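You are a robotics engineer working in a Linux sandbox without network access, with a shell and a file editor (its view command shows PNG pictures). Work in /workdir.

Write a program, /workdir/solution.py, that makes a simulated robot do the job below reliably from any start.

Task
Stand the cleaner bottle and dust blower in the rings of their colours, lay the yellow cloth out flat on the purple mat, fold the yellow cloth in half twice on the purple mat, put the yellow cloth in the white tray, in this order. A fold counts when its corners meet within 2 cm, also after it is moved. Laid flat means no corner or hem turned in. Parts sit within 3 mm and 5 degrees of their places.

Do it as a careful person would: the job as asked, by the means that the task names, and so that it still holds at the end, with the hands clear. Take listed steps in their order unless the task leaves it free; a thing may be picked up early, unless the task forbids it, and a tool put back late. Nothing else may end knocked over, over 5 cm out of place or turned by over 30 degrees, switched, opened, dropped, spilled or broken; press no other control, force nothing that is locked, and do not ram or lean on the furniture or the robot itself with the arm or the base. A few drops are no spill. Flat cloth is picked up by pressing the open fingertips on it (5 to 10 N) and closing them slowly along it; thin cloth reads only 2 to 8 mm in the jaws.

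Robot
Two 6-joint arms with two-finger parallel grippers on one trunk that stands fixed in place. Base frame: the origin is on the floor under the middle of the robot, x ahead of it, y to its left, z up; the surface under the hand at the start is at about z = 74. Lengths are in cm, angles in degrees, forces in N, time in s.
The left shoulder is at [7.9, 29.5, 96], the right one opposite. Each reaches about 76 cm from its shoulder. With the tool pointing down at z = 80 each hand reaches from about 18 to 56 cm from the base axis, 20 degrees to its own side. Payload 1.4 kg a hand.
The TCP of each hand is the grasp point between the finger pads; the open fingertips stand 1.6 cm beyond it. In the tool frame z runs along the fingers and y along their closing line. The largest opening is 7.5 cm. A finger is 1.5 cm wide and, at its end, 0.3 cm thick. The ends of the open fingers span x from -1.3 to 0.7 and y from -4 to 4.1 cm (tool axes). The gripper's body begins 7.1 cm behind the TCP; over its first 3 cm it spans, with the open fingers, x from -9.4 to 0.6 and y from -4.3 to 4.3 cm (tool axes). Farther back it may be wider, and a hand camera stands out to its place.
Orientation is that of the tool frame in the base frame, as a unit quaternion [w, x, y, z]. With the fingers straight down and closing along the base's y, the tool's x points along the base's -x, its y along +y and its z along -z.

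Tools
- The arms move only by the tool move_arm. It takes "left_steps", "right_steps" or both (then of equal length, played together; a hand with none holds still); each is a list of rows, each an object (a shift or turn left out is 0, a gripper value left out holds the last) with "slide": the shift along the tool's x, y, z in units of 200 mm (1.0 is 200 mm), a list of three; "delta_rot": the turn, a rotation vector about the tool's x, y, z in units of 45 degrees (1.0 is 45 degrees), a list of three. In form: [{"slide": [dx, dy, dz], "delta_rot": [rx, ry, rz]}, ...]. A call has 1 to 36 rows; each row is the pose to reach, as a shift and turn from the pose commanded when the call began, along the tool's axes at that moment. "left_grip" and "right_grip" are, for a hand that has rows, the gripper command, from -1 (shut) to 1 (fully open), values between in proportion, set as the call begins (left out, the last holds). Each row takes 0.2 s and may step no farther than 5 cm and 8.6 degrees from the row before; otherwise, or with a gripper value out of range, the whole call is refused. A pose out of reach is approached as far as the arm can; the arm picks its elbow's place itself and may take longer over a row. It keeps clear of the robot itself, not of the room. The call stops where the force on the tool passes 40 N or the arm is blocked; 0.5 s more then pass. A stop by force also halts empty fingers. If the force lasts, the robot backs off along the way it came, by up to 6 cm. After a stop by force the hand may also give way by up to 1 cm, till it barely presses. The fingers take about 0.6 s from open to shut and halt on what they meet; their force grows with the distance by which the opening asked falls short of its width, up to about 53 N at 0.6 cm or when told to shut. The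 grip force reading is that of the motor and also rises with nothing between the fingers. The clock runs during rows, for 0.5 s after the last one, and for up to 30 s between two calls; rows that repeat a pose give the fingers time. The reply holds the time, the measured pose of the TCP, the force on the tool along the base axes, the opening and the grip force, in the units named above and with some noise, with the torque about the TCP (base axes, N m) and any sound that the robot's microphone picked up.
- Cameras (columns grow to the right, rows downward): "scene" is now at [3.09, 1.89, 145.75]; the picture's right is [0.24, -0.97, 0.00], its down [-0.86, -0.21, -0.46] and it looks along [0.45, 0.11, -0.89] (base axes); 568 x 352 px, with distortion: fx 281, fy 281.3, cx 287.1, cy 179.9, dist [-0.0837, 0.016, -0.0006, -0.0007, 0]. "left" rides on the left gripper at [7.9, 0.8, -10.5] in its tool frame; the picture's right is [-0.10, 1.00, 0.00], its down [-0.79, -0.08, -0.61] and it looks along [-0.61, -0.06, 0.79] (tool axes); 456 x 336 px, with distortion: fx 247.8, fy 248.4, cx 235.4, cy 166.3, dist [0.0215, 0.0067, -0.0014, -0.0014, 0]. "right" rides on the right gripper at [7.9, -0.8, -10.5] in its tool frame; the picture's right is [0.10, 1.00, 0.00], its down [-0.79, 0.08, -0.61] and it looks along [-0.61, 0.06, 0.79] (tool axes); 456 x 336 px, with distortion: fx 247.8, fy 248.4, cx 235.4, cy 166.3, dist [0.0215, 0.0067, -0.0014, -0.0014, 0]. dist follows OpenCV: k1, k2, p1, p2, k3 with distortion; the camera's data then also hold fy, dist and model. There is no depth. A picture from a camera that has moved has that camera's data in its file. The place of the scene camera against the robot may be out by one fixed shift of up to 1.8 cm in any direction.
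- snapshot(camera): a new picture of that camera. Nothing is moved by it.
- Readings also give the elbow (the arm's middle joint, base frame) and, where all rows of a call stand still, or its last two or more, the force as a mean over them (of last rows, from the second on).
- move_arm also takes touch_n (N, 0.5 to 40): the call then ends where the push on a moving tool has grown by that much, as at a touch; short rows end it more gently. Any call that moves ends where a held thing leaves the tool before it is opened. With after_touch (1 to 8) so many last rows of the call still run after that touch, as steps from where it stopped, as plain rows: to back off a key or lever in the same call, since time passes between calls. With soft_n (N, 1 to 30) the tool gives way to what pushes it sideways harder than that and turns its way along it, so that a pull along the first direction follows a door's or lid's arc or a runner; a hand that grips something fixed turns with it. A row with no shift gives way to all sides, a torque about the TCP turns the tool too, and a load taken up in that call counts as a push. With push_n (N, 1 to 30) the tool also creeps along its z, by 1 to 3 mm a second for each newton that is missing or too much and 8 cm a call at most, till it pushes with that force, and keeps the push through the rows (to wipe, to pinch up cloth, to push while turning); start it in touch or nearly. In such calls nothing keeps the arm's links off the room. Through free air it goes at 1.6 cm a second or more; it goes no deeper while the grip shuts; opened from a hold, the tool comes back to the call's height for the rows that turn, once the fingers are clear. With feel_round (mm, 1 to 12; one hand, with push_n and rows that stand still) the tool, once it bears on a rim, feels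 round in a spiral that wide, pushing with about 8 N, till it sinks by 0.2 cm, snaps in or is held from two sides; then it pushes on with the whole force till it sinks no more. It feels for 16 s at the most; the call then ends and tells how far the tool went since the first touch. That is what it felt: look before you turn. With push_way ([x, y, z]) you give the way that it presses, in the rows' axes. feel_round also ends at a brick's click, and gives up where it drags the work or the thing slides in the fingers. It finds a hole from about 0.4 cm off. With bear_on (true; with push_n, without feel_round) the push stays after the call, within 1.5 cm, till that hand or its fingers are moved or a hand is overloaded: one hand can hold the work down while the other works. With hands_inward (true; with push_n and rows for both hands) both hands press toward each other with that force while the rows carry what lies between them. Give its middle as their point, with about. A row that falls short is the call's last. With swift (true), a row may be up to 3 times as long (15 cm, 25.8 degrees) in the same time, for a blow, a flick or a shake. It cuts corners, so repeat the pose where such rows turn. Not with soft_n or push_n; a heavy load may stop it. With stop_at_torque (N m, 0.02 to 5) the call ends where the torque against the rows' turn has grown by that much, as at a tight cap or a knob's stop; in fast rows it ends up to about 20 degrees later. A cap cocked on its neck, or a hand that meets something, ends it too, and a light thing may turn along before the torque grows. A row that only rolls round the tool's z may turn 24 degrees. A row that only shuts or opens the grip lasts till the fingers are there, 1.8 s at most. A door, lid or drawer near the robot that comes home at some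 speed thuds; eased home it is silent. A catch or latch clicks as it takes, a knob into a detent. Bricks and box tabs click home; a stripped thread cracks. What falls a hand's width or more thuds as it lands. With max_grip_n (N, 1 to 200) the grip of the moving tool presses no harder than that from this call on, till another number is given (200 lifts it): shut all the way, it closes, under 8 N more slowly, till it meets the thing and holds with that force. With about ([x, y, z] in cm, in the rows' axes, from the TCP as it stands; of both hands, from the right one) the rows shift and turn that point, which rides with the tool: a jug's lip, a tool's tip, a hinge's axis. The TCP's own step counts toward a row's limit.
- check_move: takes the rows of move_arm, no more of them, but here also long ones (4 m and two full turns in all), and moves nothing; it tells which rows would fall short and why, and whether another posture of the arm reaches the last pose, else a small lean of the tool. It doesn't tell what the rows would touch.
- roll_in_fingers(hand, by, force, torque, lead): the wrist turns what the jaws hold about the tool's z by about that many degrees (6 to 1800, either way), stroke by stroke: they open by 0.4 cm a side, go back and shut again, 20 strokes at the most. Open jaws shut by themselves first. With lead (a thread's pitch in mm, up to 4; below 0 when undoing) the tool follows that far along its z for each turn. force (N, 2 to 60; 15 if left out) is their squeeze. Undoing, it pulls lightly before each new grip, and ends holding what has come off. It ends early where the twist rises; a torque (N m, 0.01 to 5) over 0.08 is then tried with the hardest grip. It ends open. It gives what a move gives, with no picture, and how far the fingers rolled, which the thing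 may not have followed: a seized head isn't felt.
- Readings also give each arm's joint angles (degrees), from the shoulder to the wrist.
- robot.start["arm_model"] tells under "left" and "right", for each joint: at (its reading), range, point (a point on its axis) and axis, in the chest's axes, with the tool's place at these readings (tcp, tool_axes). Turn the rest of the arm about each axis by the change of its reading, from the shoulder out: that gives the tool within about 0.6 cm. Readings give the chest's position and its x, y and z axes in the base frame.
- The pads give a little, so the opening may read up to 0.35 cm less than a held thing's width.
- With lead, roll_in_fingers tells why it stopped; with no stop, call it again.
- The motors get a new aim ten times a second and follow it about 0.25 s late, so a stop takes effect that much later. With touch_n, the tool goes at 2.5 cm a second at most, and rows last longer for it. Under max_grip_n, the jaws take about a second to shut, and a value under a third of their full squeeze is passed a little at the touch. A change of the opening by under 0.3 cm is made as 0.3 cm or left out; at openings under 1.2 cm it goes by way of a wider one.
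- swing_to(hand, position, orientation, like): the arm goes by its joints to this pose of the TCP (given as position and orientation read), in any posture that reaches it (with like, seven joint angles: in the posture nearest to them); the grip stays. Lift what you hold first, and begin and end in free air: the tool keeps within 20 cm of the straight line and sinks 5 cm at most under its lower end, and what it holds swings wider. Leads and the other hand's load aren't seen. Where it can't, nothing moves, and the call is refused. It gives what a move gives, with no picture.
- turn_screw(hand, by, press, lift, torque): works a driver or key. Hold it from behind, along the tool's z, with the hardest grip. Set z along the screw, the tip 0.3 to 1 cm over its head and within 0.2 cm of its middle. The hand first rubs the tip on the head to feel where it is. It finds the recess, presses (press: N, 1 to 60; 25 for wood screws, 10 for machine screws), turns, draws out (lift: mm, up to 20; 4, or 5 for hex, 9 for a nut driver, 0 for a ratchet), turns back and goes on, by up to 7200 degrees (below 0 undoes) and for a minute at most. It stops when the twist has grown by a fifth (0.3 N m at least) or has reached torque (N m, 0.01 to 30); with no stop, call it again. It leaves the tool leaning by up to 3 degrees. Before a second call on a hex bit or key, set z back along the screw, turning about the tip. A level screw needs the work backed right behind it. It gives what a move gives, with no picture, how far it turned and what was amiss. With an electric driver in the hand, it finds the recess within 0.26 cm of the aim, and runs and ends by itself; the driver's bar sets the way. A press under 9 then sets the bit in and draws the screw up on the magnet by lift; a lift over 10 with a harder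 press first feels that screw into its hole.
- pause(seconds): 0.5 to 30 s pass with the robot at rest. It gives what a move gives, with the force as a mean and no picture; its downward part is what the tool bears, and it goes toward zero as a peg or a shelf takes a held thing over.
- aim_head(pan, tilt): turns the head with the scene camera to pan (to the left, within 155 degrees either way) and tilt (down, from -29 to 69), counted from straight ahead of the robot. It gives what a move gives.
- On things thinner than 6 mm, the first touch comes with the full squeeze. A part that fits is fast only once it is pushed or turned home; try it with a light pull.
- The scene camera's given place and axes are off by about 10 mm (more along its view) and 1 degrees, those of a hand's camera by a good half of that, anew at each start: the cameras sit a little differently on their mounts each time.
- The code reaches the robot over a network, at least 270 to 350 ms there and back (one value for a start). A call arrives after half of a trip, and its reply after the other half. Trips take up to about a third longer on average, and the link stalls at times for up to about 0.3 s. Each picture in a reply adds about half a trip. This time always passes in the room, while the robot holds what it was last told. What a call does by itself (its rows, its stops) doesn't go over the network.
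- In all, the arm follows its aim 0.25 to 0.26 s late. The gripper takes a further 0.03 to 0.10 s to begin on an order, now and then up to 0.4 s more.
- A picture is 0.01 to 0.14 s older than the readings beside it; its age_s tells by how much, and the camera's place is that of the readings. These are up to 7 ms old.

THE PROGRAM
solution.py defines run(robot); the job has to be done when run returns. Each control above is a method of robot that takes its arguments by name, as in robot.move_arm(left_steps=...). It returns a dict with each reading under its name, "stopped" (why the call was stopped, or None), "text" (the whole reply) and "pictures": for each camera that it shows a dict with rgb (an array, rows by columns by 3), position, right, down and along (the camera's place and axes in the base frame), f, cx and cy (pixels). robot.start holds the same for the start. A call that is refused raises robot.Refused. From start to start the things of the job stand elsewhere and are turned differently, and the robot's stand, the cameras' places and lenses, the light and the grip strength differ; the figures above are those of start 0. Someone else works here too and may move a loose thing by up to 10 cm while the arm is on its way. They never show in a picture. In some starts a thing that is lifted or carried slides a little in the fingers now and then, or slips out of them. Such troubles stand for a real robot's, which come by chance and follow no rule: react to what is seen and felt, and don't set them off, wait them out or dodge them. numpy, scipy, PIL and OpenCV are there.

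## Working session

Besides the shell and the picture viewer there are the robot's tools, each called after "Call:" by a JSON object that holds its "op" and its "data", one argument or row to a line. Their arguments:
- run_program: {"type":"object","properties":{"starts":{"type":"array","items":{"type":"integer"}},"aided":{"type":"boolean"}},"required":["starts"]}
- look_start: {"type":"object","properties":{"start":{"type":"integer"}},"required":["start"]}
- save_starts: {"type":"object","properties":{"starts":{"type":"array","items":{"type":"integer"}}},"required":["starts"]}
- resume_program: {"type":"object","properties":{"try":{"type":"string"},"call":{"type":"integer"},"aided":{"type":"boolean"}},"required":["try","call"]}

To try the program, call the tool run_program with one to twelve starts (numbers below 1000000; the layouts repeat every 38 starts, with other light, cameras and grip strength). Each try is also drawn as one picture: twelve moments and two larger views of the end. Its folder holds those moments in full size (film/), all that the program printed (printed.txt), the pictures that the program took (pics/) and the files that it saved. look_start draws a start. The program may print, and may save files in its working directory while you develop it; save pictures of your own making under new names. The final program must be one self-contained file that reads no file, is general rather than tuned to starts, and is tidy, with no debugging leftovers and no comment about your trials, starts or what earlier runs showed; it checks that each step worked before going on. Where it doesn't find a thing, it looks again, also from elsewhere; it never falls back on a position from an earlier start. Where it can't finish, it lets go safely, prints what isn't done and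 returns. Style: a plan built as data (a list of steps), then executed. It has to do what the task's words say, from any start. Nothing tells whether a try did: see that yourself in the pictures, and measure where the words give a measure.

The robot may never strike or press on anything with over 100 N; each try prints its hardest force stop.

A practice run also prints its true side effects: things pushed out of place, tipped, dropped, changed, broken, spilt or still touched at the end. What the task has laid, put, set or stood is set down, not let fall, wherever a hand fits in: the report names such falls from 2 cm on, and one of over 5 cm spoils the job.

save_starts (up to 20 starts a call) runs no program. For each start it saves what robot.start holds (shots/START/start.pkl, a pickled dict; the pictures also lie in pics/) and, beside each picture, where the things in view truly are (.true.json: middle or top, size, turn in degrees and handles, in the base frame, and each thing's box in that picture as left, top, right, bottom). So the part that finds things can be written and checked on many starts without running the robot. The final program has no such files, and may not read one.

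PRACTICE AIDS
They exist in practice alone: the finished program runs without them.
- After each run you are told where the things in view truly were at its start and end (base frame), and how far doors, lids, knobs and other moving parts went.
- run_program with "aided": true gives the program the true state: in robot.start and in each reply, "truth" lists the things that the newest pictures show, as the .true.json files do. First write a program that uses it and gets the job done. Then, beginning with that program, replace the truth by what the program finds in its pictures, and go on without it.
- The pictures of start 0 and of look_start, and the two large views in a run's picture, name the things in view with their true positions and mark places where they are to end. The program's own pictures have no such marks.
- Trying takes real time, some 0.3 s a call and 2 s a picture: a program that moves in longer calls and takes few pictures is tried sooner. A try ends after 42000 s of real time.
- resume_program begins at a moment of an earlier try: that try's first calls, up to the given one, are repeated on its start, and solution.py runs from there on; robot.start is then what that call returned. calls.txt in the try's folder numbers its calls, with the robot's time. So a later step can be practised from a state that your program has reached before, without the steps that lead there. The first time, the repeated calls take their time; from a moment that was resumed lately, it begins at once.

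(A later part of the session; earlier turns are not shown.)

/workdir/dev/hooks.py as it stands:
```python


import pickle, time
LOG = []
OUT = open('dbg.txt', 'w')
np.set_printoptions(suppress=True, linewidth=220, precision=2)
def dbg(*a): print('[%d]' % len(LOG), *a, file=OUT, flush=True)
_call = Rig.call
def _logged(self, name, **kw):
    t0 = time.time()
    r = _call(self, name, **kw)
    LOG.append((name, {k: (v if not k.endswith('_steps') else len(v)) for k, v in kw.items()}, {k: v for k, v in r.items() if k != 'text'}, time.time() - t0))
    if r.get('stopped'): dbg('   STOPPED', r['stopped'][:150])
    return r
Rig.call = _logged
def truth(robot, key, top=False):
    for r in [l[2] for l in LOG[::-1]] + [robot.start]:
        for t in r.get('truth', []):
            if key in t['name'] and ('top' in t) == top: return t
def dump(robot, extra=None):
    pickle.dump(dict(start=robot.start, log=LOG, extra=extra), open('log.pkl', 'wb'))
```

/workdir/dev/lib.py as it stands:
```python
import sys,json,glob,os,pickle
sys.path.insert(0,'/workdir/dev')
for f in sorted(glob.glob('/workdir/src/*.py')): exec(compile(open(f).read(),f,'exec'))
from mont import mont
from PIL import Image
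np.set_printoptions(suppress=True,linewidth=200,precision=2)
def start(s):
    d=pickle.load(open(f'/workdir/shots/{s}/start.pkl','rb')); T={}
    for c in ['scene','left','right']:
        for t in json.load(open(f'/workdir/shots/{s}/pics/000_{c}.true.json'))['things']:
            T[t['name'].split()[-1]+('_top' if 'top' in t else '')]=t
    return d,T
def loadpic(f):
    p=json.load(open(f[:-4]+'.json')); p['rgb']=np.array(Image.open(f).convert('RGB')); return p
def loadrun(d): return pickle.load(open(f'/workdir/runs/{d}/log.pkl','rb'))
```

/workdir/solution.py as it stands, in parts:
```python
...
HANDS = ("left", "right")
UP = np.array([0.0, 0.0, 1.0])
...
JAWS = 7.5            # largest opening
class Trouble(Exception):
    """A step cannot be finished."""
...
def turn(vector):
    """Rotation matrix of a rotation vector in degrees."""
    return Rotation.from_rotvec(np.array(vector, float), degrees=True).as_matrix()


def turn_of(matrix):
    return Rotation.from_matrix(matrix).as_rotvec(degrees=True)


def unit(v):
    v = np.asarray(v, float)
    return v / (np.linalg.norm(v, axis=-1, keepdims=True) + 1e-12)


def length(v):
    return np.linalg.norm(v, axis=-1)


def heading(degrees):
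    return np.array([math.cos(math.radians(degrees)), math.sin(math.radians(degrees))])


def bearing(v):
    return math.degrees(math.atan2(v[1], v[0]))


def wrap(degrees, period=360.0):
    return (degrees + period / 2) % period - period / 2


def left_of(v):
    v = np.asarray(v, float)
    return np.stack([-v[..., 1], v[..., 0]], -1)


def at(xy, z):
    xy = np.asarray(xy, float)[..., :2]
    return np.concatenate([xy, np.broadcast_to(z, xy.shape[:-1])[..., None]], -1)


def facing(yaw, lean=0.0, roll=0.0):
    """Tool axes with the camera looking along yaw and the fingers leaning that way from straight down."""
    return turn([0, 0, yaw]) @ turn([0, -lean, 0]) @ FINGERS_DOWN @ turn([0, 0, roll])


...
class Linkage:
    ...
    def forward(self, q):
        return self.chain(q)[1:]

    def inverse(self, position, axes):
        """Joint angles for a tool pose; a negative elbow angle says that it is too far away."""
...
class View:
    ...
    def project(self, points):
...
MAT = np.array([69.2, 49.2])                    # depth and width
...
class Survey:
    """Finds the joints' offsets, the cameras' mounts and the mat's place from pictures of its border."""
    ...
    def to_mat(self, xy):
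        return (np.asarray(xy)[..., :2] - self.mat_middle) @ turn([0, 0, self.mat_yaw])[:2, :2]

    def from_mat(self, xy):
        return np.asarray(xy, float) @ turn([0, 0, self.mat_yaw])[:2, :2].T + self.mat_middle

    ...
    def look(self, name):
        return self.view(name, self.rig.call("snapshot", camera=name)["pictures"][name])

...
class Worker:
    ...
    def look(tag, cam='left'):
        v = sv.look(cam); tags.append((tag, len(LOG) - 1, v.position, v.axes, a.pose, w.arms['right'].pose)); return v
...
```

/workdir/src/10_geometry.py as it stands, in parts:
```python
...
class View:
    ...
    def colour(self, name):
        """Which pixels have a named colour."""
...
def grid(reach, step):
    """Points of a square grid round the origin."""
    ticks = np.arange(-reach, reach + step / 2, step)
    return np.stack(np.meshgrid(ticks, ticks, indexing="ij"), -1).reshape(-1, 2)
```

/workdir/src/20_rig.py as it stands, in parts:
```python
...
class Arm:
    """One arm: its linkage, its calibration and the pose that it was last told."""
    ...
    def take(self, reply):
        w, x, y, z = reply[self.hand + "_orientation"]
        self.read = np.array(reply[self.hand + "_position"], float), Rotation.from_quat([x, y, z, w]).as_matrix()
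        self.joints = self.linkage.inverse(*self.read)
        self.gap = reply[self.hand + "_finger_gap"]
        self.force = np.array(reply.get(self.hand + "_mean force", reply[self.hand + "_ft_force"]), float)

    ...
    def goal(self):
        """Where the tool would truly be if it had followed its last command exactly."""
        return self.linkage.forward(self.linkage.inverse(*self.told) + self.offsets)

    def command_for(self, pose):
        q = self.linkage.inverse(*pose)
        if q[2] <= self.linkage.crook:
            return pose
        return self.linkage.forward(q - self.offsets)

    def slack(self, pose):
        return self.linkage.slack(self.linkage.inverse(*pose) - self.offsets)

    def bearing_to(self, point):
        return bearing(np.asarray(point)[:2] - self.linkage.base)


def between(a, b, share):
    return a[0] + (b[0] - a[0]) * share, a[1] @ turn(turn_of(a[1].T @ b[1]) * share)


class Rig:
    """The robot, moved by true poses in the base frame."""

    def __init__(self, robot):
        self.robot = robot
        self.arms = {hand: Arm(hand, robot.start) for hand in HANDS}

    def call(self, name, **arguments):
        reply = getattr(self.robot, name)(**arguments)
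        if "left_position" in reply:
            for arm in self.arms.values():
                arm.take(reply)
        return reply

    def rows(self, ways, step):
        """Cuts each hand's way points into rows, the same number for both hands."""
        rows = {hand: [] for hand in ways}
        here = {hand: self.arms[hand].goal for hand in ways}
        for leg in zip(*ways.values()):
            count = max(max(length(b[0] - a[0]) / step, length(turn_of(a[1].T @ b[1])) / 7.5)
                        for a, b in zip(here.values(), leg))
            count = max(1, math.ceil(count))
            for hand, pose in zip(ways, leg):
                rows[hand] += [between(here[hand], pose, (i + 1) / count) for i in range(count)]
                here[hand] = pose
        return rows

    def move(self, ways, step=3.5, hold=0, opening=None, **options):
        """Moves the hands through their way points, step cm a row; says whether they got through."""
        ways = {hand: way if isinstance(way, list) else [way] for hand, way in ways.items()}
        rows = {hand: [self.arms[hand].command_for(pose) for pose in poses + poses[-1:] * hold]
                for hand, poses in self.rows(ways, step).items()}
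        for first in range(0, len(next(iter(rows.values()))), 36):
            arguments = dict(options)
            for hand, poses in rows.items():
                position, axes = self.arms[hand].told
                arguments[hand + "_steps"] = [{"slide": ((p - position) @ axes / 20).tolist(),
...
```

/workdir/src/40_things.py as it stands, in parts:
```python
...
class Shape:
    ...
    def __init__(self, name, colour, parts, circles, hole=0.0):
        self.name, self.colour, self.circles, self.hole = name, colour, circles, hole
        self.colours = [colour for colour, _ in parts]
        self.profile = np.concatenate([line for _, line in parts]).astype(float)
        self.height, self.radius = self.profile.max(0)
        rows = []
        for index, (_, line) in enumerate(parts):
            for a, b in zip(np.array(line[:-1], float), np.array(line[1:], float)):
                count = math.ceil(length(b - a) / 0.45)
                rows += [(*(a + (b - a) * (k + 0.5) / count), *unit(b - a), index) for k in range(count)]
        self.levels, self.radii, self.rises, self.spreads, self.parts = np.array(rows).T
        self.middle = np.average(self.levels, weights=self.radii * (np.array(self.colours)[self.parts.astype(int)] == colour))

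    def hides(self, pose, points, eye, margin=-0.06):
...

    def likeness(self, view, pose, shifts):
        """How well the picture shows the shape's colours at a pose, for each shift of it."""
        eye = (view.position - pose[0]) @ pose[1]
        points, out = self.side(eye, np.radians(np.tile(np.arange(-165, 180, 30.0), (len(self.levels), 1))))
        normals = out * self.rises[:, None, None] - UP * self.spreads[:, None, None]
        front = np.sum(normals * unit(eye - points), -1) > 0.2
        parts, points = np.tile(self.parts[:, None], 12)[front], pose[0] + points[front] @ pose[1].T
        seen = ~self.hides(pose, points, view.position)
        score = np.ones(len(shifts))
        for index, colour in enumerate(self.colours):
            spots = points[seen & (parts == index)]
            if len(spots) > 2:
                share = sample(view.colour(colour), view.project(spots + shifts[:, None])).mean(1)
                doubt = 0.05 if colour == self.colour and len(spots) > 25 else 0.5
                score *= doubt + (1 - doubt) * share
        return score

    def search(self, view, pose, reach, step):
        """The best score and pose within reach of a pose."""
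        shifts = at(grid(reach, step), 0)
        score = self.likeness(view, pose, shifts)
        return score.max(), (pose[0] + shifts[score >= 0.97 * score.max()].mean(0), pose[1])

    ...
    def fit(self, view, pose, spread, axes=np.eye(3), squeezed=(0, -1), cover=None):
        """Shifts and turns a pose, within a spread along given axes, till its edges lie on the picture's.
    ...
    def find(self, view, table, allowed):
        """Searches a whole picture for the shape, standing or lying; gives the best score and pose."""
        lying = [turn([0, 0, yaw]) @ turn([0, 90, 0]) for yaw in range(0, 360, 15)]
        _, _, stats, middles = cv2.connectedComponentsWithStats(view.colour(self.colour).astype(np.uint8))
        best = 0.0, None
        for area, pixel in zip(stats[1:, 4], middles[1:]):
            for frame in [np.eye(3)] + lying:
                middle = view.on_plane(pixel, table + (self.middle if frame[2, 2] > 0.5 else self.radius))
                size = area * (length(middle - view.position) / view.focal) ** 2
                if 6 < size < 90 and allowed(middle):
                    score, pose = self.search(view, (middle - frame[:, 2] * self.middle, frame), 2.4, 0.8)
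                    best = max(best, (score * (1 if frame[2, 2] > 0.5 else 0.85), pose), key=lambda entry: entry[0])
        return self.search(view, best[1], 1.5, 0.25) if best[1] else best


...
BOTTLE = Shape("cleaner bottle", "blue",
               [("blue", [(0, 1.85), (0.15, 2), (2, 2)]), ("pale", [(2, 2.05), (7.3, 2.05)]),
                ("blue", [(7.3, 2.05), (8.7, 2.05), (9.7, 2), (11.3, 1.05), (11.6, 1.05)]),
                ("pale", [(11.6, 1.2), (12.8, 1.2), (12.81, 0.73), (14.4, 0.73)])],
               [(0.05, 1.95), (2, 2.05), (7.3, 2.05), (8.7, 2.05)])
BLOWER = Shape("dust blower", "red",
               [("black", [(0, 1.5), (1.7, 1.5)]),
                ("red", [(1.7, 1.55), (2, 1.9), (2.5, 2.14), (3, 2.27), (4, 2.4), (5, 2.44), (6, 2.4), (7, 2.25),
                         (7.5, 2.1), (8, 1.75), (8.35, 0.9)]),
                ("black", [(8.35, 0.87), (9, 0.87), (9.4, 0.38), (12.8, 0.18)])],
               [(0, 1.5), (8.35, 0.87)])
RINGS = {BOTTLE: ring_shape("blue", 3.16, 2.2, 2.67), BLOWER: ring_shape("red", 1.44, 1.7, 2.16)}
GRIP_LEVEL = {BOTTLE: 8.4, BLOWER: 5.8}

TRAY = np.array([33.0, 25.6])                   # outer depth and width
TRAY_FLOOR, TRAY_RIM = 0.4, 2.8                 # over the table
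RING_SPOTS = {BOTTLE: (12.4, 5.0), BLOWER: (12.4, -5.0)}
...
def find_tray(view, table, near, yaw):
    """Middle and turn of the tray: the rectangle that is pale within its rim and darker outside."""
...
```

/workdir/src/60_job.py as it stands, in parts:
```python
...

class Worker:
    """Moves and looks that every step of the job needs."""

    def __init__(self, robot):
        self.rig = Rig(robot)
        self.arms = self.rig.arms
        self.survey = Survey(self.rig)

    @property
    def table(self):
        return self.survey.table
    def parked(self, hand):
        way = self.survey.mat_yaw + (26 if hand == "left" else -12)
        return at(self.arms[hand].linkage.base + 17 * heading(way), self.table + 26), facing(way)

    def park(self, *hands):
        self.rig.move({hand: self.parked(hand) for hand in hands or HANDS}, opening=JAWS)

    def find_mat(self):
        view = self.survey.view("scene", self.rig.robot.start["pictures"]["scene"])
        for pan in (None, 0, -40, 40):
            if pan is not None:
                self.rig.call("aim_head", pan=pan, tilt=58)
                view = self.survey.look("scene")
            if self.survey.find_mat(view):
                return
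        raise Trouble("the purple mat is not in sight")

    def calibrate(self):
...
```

```bash
cd /workdir && python - <<'EOF'
p='src/40_things.py'; s=open(p).read()
s=s.replace('''        self.middle = np.average(self.levels, weights=self.radii * (np.array(self.colours)[self.parts.astype(int)] == colour))
''','''        self.middle = max((np.array(line)[:, 0] for name, line in parts if name == colour), key=np.ptp).mean()
''')
s=s.replace("if 6 < size < 90 and","if 6 < size < 150 and")
s=s.replace('''    def likeness(self''','''    def blot(self, view, pose):
        """Takes the shape out of a picture's mask of its colour."""
        points = self.side(UP, np.radians(np.tile(np.arange(0, 360, 30.0), (len(self.levels), 1))))[0].reshape(-1, 3)
        hull = cv2.convexHull(view.project(pose[0] + points @ pose[1].T).astype(np.int32))
        view.colour(self.colour)[cv2.fillConvexPoly(np.zeros(view.hue.shape, np.uint8), hull, 1) > 0] = False

    def likeness(self''')
s=s.replace('''GRIP_LEVEL = {BOTTLE: 8.4, BLOWER: 5.8}
''','''GRIP_LEVEL = {BOTTLE: 8.4, BLOWER: 5.8}
SQUEEZED = {BOTTLE: (8.0, 1.5), BLOWER: (5.0, 3.4)}     # the levels whose outline the fingers change: middle and reach
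''')
open(p,'w').write(s)

p='src/20_rig.py'; s=open(p).read()
s=s[:s.index("def between(a, b, share)")]+'''def between(a, b, share):
    return a[0] + (b[0] - a[0]) * share, a[1] @ turn(turn_of(a[1].T @ b[1]) * share)


def shifted(pose, shift):
    return pose[0] + shift, pose[1]


def in_steps(starts, legs, step, twist=7.5):
    """Cuts the legs of a way into steps; a leg holds one pose for each hand."""
    rows = []
    for leg in legs:
        count = max(max(length(b[0] - a[0]) / step, length(turn_of(a[1].T @ b[1])) / twist) for a, b in zip(starts, leg))
        count = max(1, math.ceil(count))
        rows += [[between(a, b, (i + 1) / count) for a, b in zip(starts, leg)] for i in range(count)]
        starts = leg
    return rows


class Rig:
    """The robot, moved by true poses in the base frame."""

    def __init__(self, robot):
        self.robot = robot
        self.arms = {hand: Arm(hand, robot.start) for hand in HANDS}

    def call(self, name, **arguments):
        reply = getattr(self.robot, name)(**arguments)
        if "left_position" in reply:
            for arm in self.arms.values():
                arm.take(reply)
        return reply

    def move(self, ways, step=3.5, hold=0, opening=None, exact=False, **options):
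        """Moves the hands through their way points, step cm a row; says whether they got through.

        With exact, the command makes up for how far each hand now rests off its last command."""
        arms = [self.arms[hand] for hand in ways]
        ways = [way if isinstance(way, list) else [way] for way in ways.values()]
        if exact:
            ways = [[shifted(pose, np.clip(arm.goal[0] - arm.pose[0], -1, 1)) for pose in way] for arm, way in zip(arms, ways)]
        rows = in_steps([arm.goal for arm in arms], zip(*ways), step)
        rows = [[arm.command_for(pose) for arm, pose in zip(arms, row)] for row in rows + rows[-1:] * hold]
        rows = in_steps([arm.told for arm in arms], rows, 4.9, 8.4)
        for first in range(0, len(rows), 36):
            part = rows[first:first + 36]
            arguments = dict(options)
            for arm, poses in zip(arms, zip(*part)):
                position, axes = arm.told
                arguments[arm.hand + "_steps"] = [{"slide": ((p - position) @ axes / 20).round(6).tolist(),
                                                   "delta_rot": (turn_of(axes.T @ a) / 45).round(6).tolist()} for p, a in poses]
                if opening is not None:
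                    arguments[arm.hand + "_grip"] = 2 * opening / JAWS - 1
            reply = self.call("move_arm", **arguments)
            yielding = "push_n" in options or "soft_n" in options
            short = bool(reply["stopped"])
            for arm, pose in zip(arms, part[-1]):
                short |= not yielding and (length(arm.read[0] - pose[0]) > 2.5 or length(turn_of(arm.read[1].T @ pose[1])) > 8)
            for arm, pose in zip(arms, part[-1]):
                arm.told = arm.read if short or yielding or arm.adrift else pose
                arm.adrift = short or yielding
            if short:
                return False
        return True

    def grip(self, hands, opening, **options):
        """Opens or shuts fingers with the hands at rest."""
        for hand in hands:
            options.update({hand + "_steps": [{}], hand + "_grip": 2 * opening / JAWS - 1})
        self.call("move_arm", **options)
'''
open(p,'w').write(s)

p='src/60_job.py'; s=open(p).read()
s=s.replace('''

class Worker:''','''
# Balls (x, y, z, radius in the tool's frame) that cover a finger, from its inner face on, and the rest of the hand.
FINGER_BALLS = np.array([(0, 0.15, 1, 0.6), (-1, 0.7, -2, 1.4), (-1, 1, -5.5, 1.5), (-4, 1, -5.5, 1.5), (-8, 1, -7, 1.5)])
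HAND_BALLS = np.array([(-4.4, 0, -12, 4.6), (-4.4, 0, -17, 4.5), (8, 0, -11, 2.4)])
PLATE = np.array([17.5, 42.0, 88.0])            # how far the robot's own plate reaches ahead, aside and up


def box_distance(beyond):
    """Distance from a box, given how far points lie beyond its faces."""
    return length(np.maximum(beyond, 0)) + np.minimum(beyond.max(-1), 0)


class Worker:''')
s=s.replace('''        self.survey = Survey(self.rig)
''','''        self.survey = Survey(self.rig)
        self.poses = {}         # where the bottle and the blower were last seen
        self.tray = None        # its middle and turn
''')
s=s.replace('''    def find_mat(self):''','''    def in_tray(self, spot, height=TRAY_FLOOR):
        return at(self.tray[0] + turn([0, 0, self.tray[1]])[:2, :2] @ spot, self.table + height)

    def free_space(self, points, ignore):
        """Distance of each point from all that a hand must not hit."""
        height = points[:, 2] - self.table
        x, y = self.survey.to_mat(points).T
        gaps = [height + 1.5, MAT[0] / 2 - x, y + 52,
                box_distance(np.c_[points[:, 0], np.abs(points[:, 1]), points[:, 2]] - PLATE)]
        gaps += [box_distance(np.c_[length(points[:, :2] - arm.linkage.base) - 7, points[:, 2] - 104]) for arm in self.arms.values()]
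        if self.tray:
            x, y = ((points[:, :2] - self.tray[0]) @ turn([0, 0, self.tray[1]])[:2, :2]).T
            rim = box_distance(np.abs(np.c_[x, y]) - TRAY / 2)
            walls = np.minimum(np.abs(rim), np.maximum(np.abs(x - 8.6), rim))
            gaps.append(box_distance(np.c_[walls - 0.3, height - TRAY_RIM - 0.8]))
        for thing, (base, frame) in self.poses.items():
            if thing is not ignore:
                local = (points - base) @ frame
                gaps.append(box_distance(np.c_[length(local[:, :2]) - thing.radius, local[:, 2] - thing.height, -local[:, 2]]))
        return np.min(gaps, 0)

    def margin(self, hand, poses, ignore=None, load=None):
        """The least room, in cm, that the hand and the joints have at these poses; a load is a thing and its hold."""
        finger = FINGER_BALLS + [0, JAWS / 2, 0, 0]
        balls = [finger, finger * [1, -1, 1, 1], HAND_BALLS]
        if load:
            ignore, (base, frame) = load
            balls.append([(*(base + frame[:, 2] * level), ignore.radius) for level in np.arange(1.5, ignore.height - 1, 2.5)])
        balls = np.vstack(balls)
        points = np.vstack([position + balls[:, :3] @ axes.T for position, axes in poses])
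        room = (self.free_space(points, ignore) - np.tile(balls[:, 3], len(poses))).min()
        return min(room, min(self.arms[hand].slack(pose) for pose in poses) / 4)

    def route(self, hand, goal, load=None):
        """Way points to a pose: straight if that is clear, else over or round what stands in the way."""
        arm = self.arms[hand]
        start = arm.goal
        joints = [arm.linkage.inverse(*pose) for pose in (start, goal)]
        side = at(unit(left_of(goal[0][:2] - start[0][:2])), 0)
        enough = min(2.5, self.margin(hand, [start, goal], load=load) - 0.1)
        tried = []
        for rise, aside in [(None, 0), (0, 0), (4, 0), (0, 7), (0, -7), (8, 0), (0, 13), (0, -13), (12, 0), (6, 10), (6, -10)]:
            way = []
            for share in (0.12, 0.5, 0.88):
                position = between(start, goal, share)[0] + side * aside * math.sin(math.pi * share) ** 0.5
                if rise is not None:
                    position[2] = max(start[0][2], goal[0][2]) + rise
                way.append((position, arm.linkage.forward(joints[0] + (joints[1] - joints[0]) * share)[1]))
            way.append(goal)
            tried.append((self.margin(hand, [row[0] for row in in_steps([start], zip(way), 3, 20)], load=load), way))
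            if tried[-1][0] >= enough:
                return way
        return max(tried, key=lambda entry: entry[0])[1]

    def travel(self, hand, goal, load=None, **options):
        return self.rig.move({hand: self.route(hand, goal, load)}, **options)

    def find_mat(self):''')
s=s.replace('''        self.rig.move({hand: self.parked(hand) for hand in hands or HANDS}, opening=JAWS)
''','''        ways = {hand: self.route(hand, self.parked(hand)) for hand in hands or HANDS
                if length(self.arms[hand].pose[0] - self.parked(hand)[0]) > 2}
        if ways:
            self.rig.move(ways, opening=JAWS)
''')
s+='''
    def overview(self):
        """A picture of the bench with both arms out of the way."""
        self.park()
        return self.survey.look("scene")

    def locate_tray(self, view):
        near = self.tray or (self.survey.from_mat([-14, 36]), self.survey.mat_yaw)
        score, middle, yaw = find_tray(view, self.table, *near)
        if score > 0.09:
            self.tray = middle, yaw
        return score > 0.09
'''
open(p,'w').write(s)
EOF
cat > src/70_stand.py <<'EOF'


class Stander:
    """Stands the bottle and the blower in their rings."""

    def __init__(self, worker):
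        self.worker = worker
        self.rig, self.survey, self.poses = worker.rig, worker.survey, worker.poses

    def on_bench(self, point):
        x, y = self.survey.to_mat(point)
        return abs(x) < MAT[0] / 2 + 1 and abs(y) < 56

    def ring_spot(self, thing):
        return self.worker.in_tray(RING_SPOTS[thing])

    def spot_in(self, view, thing):
        """Looks for a thing all over one picture and notes its pose."""
        score, pose = thing.find(view, self.worker.table, self.on_bench)
        if score < 0.2:
            return False
        standing = pose[1][2, 2] > 0.5
        self.poses[thing] = thing.fit(view, pose, [1, 1, 0.2, 0.5, 0.5, 0.5] if standing else [1, 1, 0.6, 6, 6, 10])[1]
        return True

    def locate(self, thing):
        """Finds the tray and both things; for the one wanted, with the hands' cameras too if need be."""
        worker = self.worker
        view = worker.overview()
        if not worker.locate_tray(view) and not worker.tray:
            raise Trouble("the tray is not in sight")
        seen = {each: self.spot_in(view, each) for each in RINGS}
        if seen[thing]:
            return
        for hand, arm in worker.arms.items():
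            for reach, twist in ((30, 0), (30, 50), (42, 85), (30, -50), (42, -85)):
                way = arm.bearing_to(self.survey.mat_middle)
                worker.travel(hand, (at(arm.linkage.base + reach * heading(way), worker.table + 22), facing(way + twist, 5)))
                if self.spot_in(self.survey.look(hand), thing):
                    return
            worker.park(hand)
        raise Trouble(f"the {thing.name} is not in sight")

    @staticmethod
    def way_in(grasp):
        """The far and the near pose on the way to a grasp, then the grasp."""
        return [shifted(grasp, grasp[1] @ back) for back in ([3.5, 0, -13], [2, 0, -4], [0, 0, 0])]

    @staticmethod
    def upright(hold, spot, yaw):
        """The tool's pose that stands a held thing on a spot."""
        axis = hold[1][:, 2]
        axes = facing(yaw, math.degrees(math.atan2(-axis[0], -axis[2])))
        axes = turn(np.degrees(np.cross(axes @ axis, UP))) @ axes
        return spot - axes @ hold[0], axes

    def best_setting(self, hand, thing, hold, spot):
        """Merit and yaw of the best way to stand a held thing on a spot."""
        options = []
        for twist in range(-90, 91, 15):
            yaw = self.worker.arms[hand].bearing_to(spot) + twist
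            pose = self.upright(hold, spot, yaw)
            margin = self.worker.margin(hand, self.way_in(pose) + [shifted(pose, 5 * UP)], thing)
            options.append((min(margin, 2) - 0.008 * abs(twist), yaw))
        return max(options)

    def grasps(self, hand, thing):
        """Ways to take a thing where it is, the best first: merit, the tool's pose and the hold that it gives."""
        base, frame = self.poses[thing]
        axis = frame[:, 2]
        point = base + axis * GRIP_LEVEL[thing]
        if axis[2] > 0.9:
            way = self.worker.arms[hand].bearing_to(point)
            styles = [(way + twist, lean, 0.008 * abs(twist) + 0.02 * abs(lean - 25))
                      for lean in (15, 25, 35, 45, 58, 72) for twist in range(-90, 91, 15)]
        else:
            styles = [(bearing(axis) + twist, lean, 0) for twist in (0, 180) for lean in (-35, -25, -10, 10, 25, 40)]
        options = []
        for yaw, lean, cost in styles:
            grasp = point, facing(yaw, lean)
            margin = self.worker.margin(hand, self.way_in(grasp) + [shifted(grasp, 5 * UP)], thing)
            options.append((min(margin, 2) - cost, grasp, ((base - point) @ grasp[1], grasp[1].T @ frame)))
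        return sorted(options, key=lambda option: -option[0])

    def free_spots(self, thing):
        """Places on the mat where a thing can be stood for a new grasp, those near its ring first."""
        spots = at(self.survey.from_mat(grid(18, 6) - [4, 0]), self.worker.table)
        spots = spots[self.worker.free_space(spots + 5 * UP, thing) > 5]
        spots = spots[self.worker.free_space(spots + 9 * UP, thing) > 8.5]
        return spots[np.argsort(length(spots - self.ring_spot(thing)))][::2]

    def plan(self, thing):
        """Hand, grasp and the spot to carry the thing to: its ring if one grasp allows that, else the mat."""
        options = {hand: self.grasps(hand, thing) for hand in HANDS}
        standing = self.poses[thing][1][2, 2] > 0.9
        for spot in [None] * int(standing) + list(self.free_spots(thing)):
            plans = []
            for hand in HANDS:
                leans = {}
                for merit, grasp, hold in options[hand]:
                    if merit > -1:
                        leans.setdefault(round(hold[1][0, 2], 1), (merit, grasp, hold))
                for merit, grasp, hold in leans.values():
                    setting = self.best_setting(hand, thing, hold, self.ring_spot(thing) if spot is None else spot)[0]
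                    if setting > -0.3:
                        plans.append((merit + setting, hand, grasp))
            if plans:
                return max(plans, key=lambda plan: plan[0])[1:] + (spot,)
        raise Trouble(f"no hand gets at the {thing.name}")

    def pick(self, hand, thing, grasp):
        """Goes to a thing, looking again on the way, and grips it; gives the hold, or None if that failed."""
        worker, arm = self.worker, self.worker.arms[hand]
        if not worker.travel(hand, self.way_in(grasp)[0], opening=JAWS, hold=1):
            return None
        standing = self.poses[thing][1][2, 2] > 0.9
        spread = [1, 1, 0.25, 1, 1, 1] if standing else [1, 1, 0.6, 6, 6, 10]
        for stage in (1, 2, 3):
            view = self.survey.look(hand)
            score, pose = thing.search(view, self.poses[thing], 3 if stage == 1 else 0.9, 0.3)
            share, pose = thing.fit(view, pose, spread)
            point = pose[0] + pose[1][:, 2] * GRIP_LEVEL[thing]
            if score < 0.25 or share < 0.4 or length(point - grasp[0]) > (4, 1.5, 1)[stage - 1]:
                self.rig.move({hand: self.way_in(grasp)[0]})
                return None
            self.poses[thing] = pose
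            twist = 0 if standing else wrap(bearing(pose[1][:, 2]) - bearing(grasp[1][:, 1]) - 90, 180)
            grasp = point, turn([0, 0, twist]) @ grasp[1]
            if not self.rig.move({hand: self.way_in(grasp)[min(stage, 2)]}, step=2, hold=1, exact=stage > 1):
                self.rig.move({hand: self.way_in(grasp)[0]})
                return None
        position, axes = arm.pose
        hold = (pose[0] - position) @ axes * [1, 0, 1], axes.T @ pose[1]
        self.rig.grip([hand], 0, max_grip_n=20)
        self.rig.grip([hand], 0)
        if not (self.holding(hand) and self.rig.move({hand: shifted(arm.goal, 5 * UP)}, step=1.5)):
            self.let_go(hand)
            return None
        return hold

    def holding(self, hand):
        return 2.5 < self.worker.arms[hand].gap < 5.4

    def let_go(self, hand):
        self.rig.grip([hand], JAWS)
        self.rig.move({hand: self.way_in(self.worker.arms[hand].goal)[1::-1]}, step=2, hold=1)

    def see_hold(self, hand, view, thing, hold):
        """The hold as a picture shows it; the thing may have slid or turned between the fingers."""
        position, axes = self.worker.arms[hand].pose
        fits = []
        for pitch, slide in [(0, 0)] + [(pitch, slide) for slide in (0, 1, 2) for pitch in (0, -10, 10, -20, 20)][1:]:
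            change = turn([0, pitch, 0])
            guess = position + axes @ change @ (hold[0] - slide * hold[1][:, 2]), axes @ change @ hold[1]
            share, pose = thing.fit(view, guess, [0.5, 0.15, 0.5, 1.5, 4, 1.5], axes, SQUEEZED[thing])
            fits.append((share, ((pose[0] - position) @ axes, axes.T @ pose[1])))
            if fits[0][0] > 0.7:
                break
        share, seen = max(fits, key=lambda fit: fit[0])
        return seen if share > 0.3 else hold

    def held_pose(self, hand, hold):
        position, axes = self.worker.arms[hand].pose
        return position + axes @ hold[0], axes @ hold[1]

    def lower(self, hand, hold, spot, yaw):
        """Lowers the held thing till it bears on something; gives how high its foot is then over the spot."""
        for _ in range(3):
            before = self.held_pose(hand, hold)[0][2]
            self.rig.move({hand: self.upright(hold, spot - 0.9 * UP, yaw)}, step=0.4, exact=True, touch_n=5)
            height = self.held_pose(hand, hold)[0][2]
            if before - height < 0.25 or height < spot[2] + 0.15 or not self.holding(hand):
                break
        return height - spot[2]

    def set_down(self, hand, thing, hold, spot):
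        """Stands the held thing on the mat."""
        yaw = self.best_setting(hand, thing, hold, spot)[1]
        lift = max(0, self.worker.table + 14 - self.worker.arms[hand].goal[0][2])
        self.worker.travel(hand, shifted(self.worker.arms[hand].goal, lift * UP), (thing, hold), step=2.5)
        for height in (5, 1.5):
            if self.holding(hand):
                self.worker.travel(hand, self.upright(hold, spot + height * UP, yaw), (thing, hold), step=2.5, hold=1)
                hold = self.see_hold(hand, self.survey.look(hand), thing, hold)
        if self.holding(hand):
            self.lower(hand, hold, spot, yaw)
        self.let_go(hand)

    def see_ring(self, hand, thing, hold, spot, reach):
        """The hold and the ring's place from one picture; the latter is None if the ring is not there."""
        view = self.survey.look(hand)
        hold = self.see_hold(hand, view, thing, hold)
        ring, held, pose = RINGS[thing], self.held_pose(hand, hold), (spot, np.eye(3))
        if reach:
            thing.blot(view, held)
            pose = ring.search(view, pose, reach, 0.4)[1]
        share, pose = ring.fit(view, pose, [1, 1, 0.25, 0.3, 0.3, 0.3], cover=(thing, held))
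        return hold, pose[0] if share > 0.45 else None

    def insert(self, hand, thing, hold):
        """Carries the held thing to its ring and lowers it in; says whether it stands on the ring's floor."""
        worker, rim = self.worker, RINGS[thing].height
        for _ in range(3):
            spot = self.ring_spot(thing)
            yaw = self.best_setting(hand, thing, hold, spot)[1]
            sides = [self.upright(hold, spot + at(side * heading(yaw - 90), max(rim, 2.6) + 1.8), yaw) for side in (5.5, -5.5)]
            beside = max(sides, key=lambda pose: min(worker.margin(hand, [pose], load=(thing, hold)), 0))
            if not worker.travel(hand, beside, (thing, hold), step=2.5, hold=1) and not self.holding(hand):
                return False
            hold, spot = self.see_ring(hand, thing, hold, spot, 3.2)
            if spot is not None:
                break
            worker.locate_tray(self.survey.look("scene"))
        else:
            return False
        for attempt in range(5):
            self.rig.move({hand: self.upright(hold, spot + (rim + 1.8) * UP, yaw)}, step=1.5, exact=True)
            for height in (1.2, 0.6):
                self.rig.move({hand: self.upright(hold, spot + (rim + height) * UP, yaw)}, step=0.5, hold=1, exact=True)
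                if not self.holding(hand):
                    return False
                hold, seen = self.see_ring(hand, thing, hold, spot, 0)
                spot = spot if seen is None else seen
            if self.lower(hand, hold, spot, yaw) < 0.75:
                self.poses[thing] = spot, np.eye(3)
                return self.holding(hand)
            self.rig.move({hand: shifted(worker.arms[hand].goal, 1.5 * UP)}, step=0.7)
        return False

    def stands(self, view, thing, spot, leeway):
        """Whether a picture shows the thing upright on a spot."""
        score, pose = thing.search(view, (spot, np.eye(3)), 2.4, 0.3)
        pose = thing.fit(view, pose, [1, 1, 0.2, 0.5, 0.5, 0.5], cover=(RINGS[thing], (spot, np.eye(3))))[1]
        return score > 0.2 and length(pose[0][:2] - spot[:2]) < leeway

    def stand(self, thing):
        for _ in range(8):
            self.locate(thing)
            hand, grasp, spot = self.plan(thing)
            hold = self.pick(hand, thing, grasp)
            if hold is None:
                continue
            if spot is None and self.insert(hand, thing, hold):
                self.let_go(hand)
                if self.stands(self.survey.look(hand), thing, self.poses[thing][0], 0.7):
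                    return
            elif self.holding(hand):
                spots = self.free_spots(thing) if spot is None else [spot]
                self.set_down(hand, thing, hold, max(spots, key=lambda s: min(self.best_setting(hand, thing, hold, s)[0], 1)))
            else:
                self.let_go(hand)
        raise Trouble(f"the {thing.name} does not stand in its ring")
EOF
cat >> dev/hooks.py <<'EOF'
def short(v):
    if isinstance(v, Shape): return v.name
    if isinstance(v, View): return '<%s>' % getattr(v, 'name', '')
    if isinstance(v, np.ndarray):
        if v.shape == (3, 3): return 'R(z=%s)' % v[:, 2].round(2)
        return str(v.round(2)) if v.size < 13 else '<%s>' % (v.shape,)
    if isinstance(v, (tuple, list)): return '(' + ', '.join(short(x) for x in v[:6]) + ')'
    if isinstance(v, dict): return '{' + ', '.join(f'{short(k)}: {short(x)}' for k, x in v.items()) + '}'
    if isinstance(v, (float, np.floating)): return '%.2f' % v
    return str(v)[:40]
def trace(cls, *names, args=False):
    for name in names:
        def make(f, name):
            def g(self, *a, **k):
                t0 = time.process_time(); r = f(self, *a, **k)
                dbg(name, short(a) if args else '', '->', short(r), '(%.1fs)' % (time.process_time() - t0) if time.process_time() - t0 > 1 else ''); return r
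            return g
        setattr(cls, name, make(getattr(cls, name), name))
def save_state(w, name):
    sv = w.survey
    pickle.dump(dict(state=sv.state, prior=sv.prior, mounts=sv.mounts, tray=w.tray, poses={t.name: p for t, p in w.poses.items()}, told={h: a.told for h, a in w.arms.items()},
                     start={k: v for k, v in w.rig.robot.start.items() if k in ('arm_model', 'chest position')}, call=len(LOG)), open(name + '.pkl', 'wb'))
    dbg('saved', name)
def load_state(robot, path):
    S = pickle.load(open('/workdir/runs/' + path + '.pkl', 'rb'))
    robot.start.update(S['start'])
    w = Worker(robot); sv = w.survey; sv.state, sv.prior, sv.mounts, w.tray = S['state'], S['prior'], S['mounts'], S['tray']
    for t in RINGS:
        if t.name in S['poses']: w.poses[t] = S['poses'][t.name]
    for h, a in w.arms.items(): a.offsets = sv.state[sv.PARTS[h]][:6]; a.told = S['told'][h]
    return w
EOF
cat > dev/e6.py <<'EOF'
trace(Stander, 'spot_in', 'plan', 'pick', 'see_ring', 'lower', 'insert', 'stands', 'set_down')
trace(Worker, 'locate_tray')
def run(robot):
    w = Worker(robot); st = Stander(w)
    try:
        r = robot.check_move(left_steps=[{'slide': [0, 0, .2]}, {'slide': [.8, .3, .5]}, {'slide': [-3, 0, 0]}]); dbg({k: v for k, v in r.items() if k != 'pictures'})
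        w.calibrate()
        dbg('mat', w.survey.state[33:37])
        for thing in (BOTTLE, BLOWER):
            st.stand(thing); dbg('DONE', thing.name, LOG[-2][2].get('t'))
        w.park()
        save_state(w, 'stood')
    except Trouble as e:
        print('Trouble', e)
    finally:
        dump(robot)
EOF
cat src/*.py dev/hooks.py dev/e6.py > solution.py
cat > dev/t2.py <<'EOF'
exec(open('dev/lib.py').read())
import time
class F: pass
for s in range(38):
    d,T=start(s); f=F(); f.start=d; w=Worker(f); st=Stander(w)
    w.survey.state[33:36]=[*T['mat_top']['top'][:2],T['mat_top']['yaw']+90]; w.tray=(np.array(T['tray']['centre'][:2]),T['tray']['yaw']+90)
    for k,sh in (('bottle',BOTTLE),('blower',BLOWER)): w.poses[sh]=(at(T[k]['centre'],74),np.eye(3))
    o=''
    for sh in (BOTTLE,BLOWER):
        t0=time.time()
        try:
            h,g,spot=st.plan(sh); hold=((w.poses[sh][0]-g[0])@g[1],g[1].T)
            m,y=st.best_setting(h,sh,hold,st.ring_spot(sh))
            o+=' %s lean %d tw %d m %.1f set %.1f tw %d %s %.1fs |'%(h[0],round(np.degrees(np.arccos(-g[1][2,2]))),round(bearing(g[1][:,2])-w.arms[h].bearing_to(g[0])),w.margin(h,st.way_in(g),sh),m,y-w.arms[h].bearing_to(st.ring_spot(sh)),'' if spot is None else spot,time.time()-t0)
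        except Trouble as e: o+=str(e)
        w.poses[sh]=(st.ring_spot(sh),np.eye(3))
    print(s,o)
EOF
python dev/t2.py
```

```text
0  l lean 25 tw 0 m 8.4 set 2.0 tw 0  0.1s | l lean 35 tw 0 m 5.9 set 1.9 tw 0  0.1s |
1  l lean 25 tw 15 m 4.0 set 2.0 tw 0  0.1s | l lean 25 tw 0 m 3.0 set 1.8 tw 0  0.1s |
2  l lean 25 tw -60 m 2.3 set 2.0 tw 0  0.1s | l lean 25 tw 0 m 5.8 set 1.7 tw -15  0.1s |
3  l lean 25 tw 15 m 2.1 set 2.0 tw 0  0.1s | l lean 35 tw 0 m 2.7 set 1.8 tw 0  0.1s |
4  l lean 25 tw 0 m 6.2 set 2.0 tw 0  0.1s | l lean 25 tw 0 m 5.8 set 1.7 tw -15  0.1s |
5  l lean 25 tw 0 m 3.8 set 2.0 tw 0  0.1s | l lean 25 tw 0 m 5.8 set 1.6 tw 0  0.1s |
6  l lean 25 tw 0 m 5.7 set 2.0 tw 0  0.1s | l lean 25 tw 0 m 5.8 set 1.8 tw 0  0.1s |
7  l lean 25 tw 0 m 2.9 set 2.0 tw 0  0.1s | l lean 35 tw -45 m 3.1 set 1.8 tw 0  0.1s |
8  l lean 25 tw 0 m 5.0 set 2.0 tw 0  0.1s | l lean 25 tw 0 m 5.8 set 1.7 tw -15  0.1s |
9  l lean 25 tw 0 m 4.6 set 2.0 tw 0  0.1s | l lean 35 tw 0 m 3.7 set 1.8 tw 0  0.1s |
10  l lean 25 tw 0 m 6.3 set 2.0 tw 0  0.1s | l lean 35 tw -15 m 2.5 set 1.8 tw 0  0.1s |
11  l lean 25 tw 0 m 4.2 set 2.0 tw 0  0.1s | l lean 25 tw 0 m 5.8 set 1.6 tw 0  0.1s |
12  l lean 25 tw 0 m 6.9 set 2.0 tw 0  0.1s | l lean 15 tw 0 m 2.4 set 1.7 tw 0  0.1s |
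13  l lean 25 tw 0 m 5.7 set 2.0 tw 0  0.1s | l lean 25 tw 0 m 5.8 set 1.7 tw -15  0.1s |
14  r lean 72 tw -15 m 2.0 set 0.9 tw -30  0.1s | r lean 45 tw -45 m 6.0 set 1.5 tw -30  0.1s |
15  l lean 25 tw 0 m 4.0 set 2.0 tw 0  0.1s | l lean 45 tw 0 m 1.9 set 2.0 tw 0  0.1s |
16  l lean 25 tw 0 m 8.4 set 2.0 tw 0  0.1s | l lean 45 tw 0 m 6.0 set 2.0 tw 0  0.1s |
17  l lean 25 tw 0 m 4.9 set 2.0 tw 0  0.1s | l lean 45 tw 0 m 6.0 set 2.0 tw 0  0.1s |
18  l lean 25 tw 0 m 2.1 set 2.0 tw 0  0.1s | l lean 25 tw 0 m 3.9 set 1.7 tw -15  0.1s |
19  l lean 25 tw 0 m 2.8 set 2.0 tw 0  0.1s | l lean 25 tw -15 m 3.1 set 1.7 tw -15  0.1s |
20  l lean 15 tw 15 m 2.3 set 2.0 tw 0  0.1s | l lean 25 tw 0 m 2.2 set 1.6 tw 0  0.1s |
21  l lean 25 tw 0 m 4.8 set 2.0 tw 0  0.1s | l lean 25 tw 0 m 5.8 set 1.6 tw 0  0.1s |Traceback (most recent call last):
  File "/workdir/dev/t2.py", line 6, in <module>
    w.survey.state[33:36]=[*T['mat_top']['top'][:2],T['mat_top']['yaw']+90]; w.tray=(np.array(T['tray']['centre'][:2]),T['tray']['yaw']+90)
                            ~^^^^^^^^^^^
KeyError: 'mat_top'
```

```bash
cd /workdir && sed -i 's/min(margin, 2) - 0.008/min(margin, 1.5) - 0.008/; s/min(margin, 2) - cost/min(margin, 1.5) - cost/; s/setting > -0.3/setting > -0.5/; s/merit > -1:/merit > -1.3:/' src/70_stand.py && cat src/*.py dev/hooks.py dev/e6.py > solution.py
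```

```text
(no output)
```

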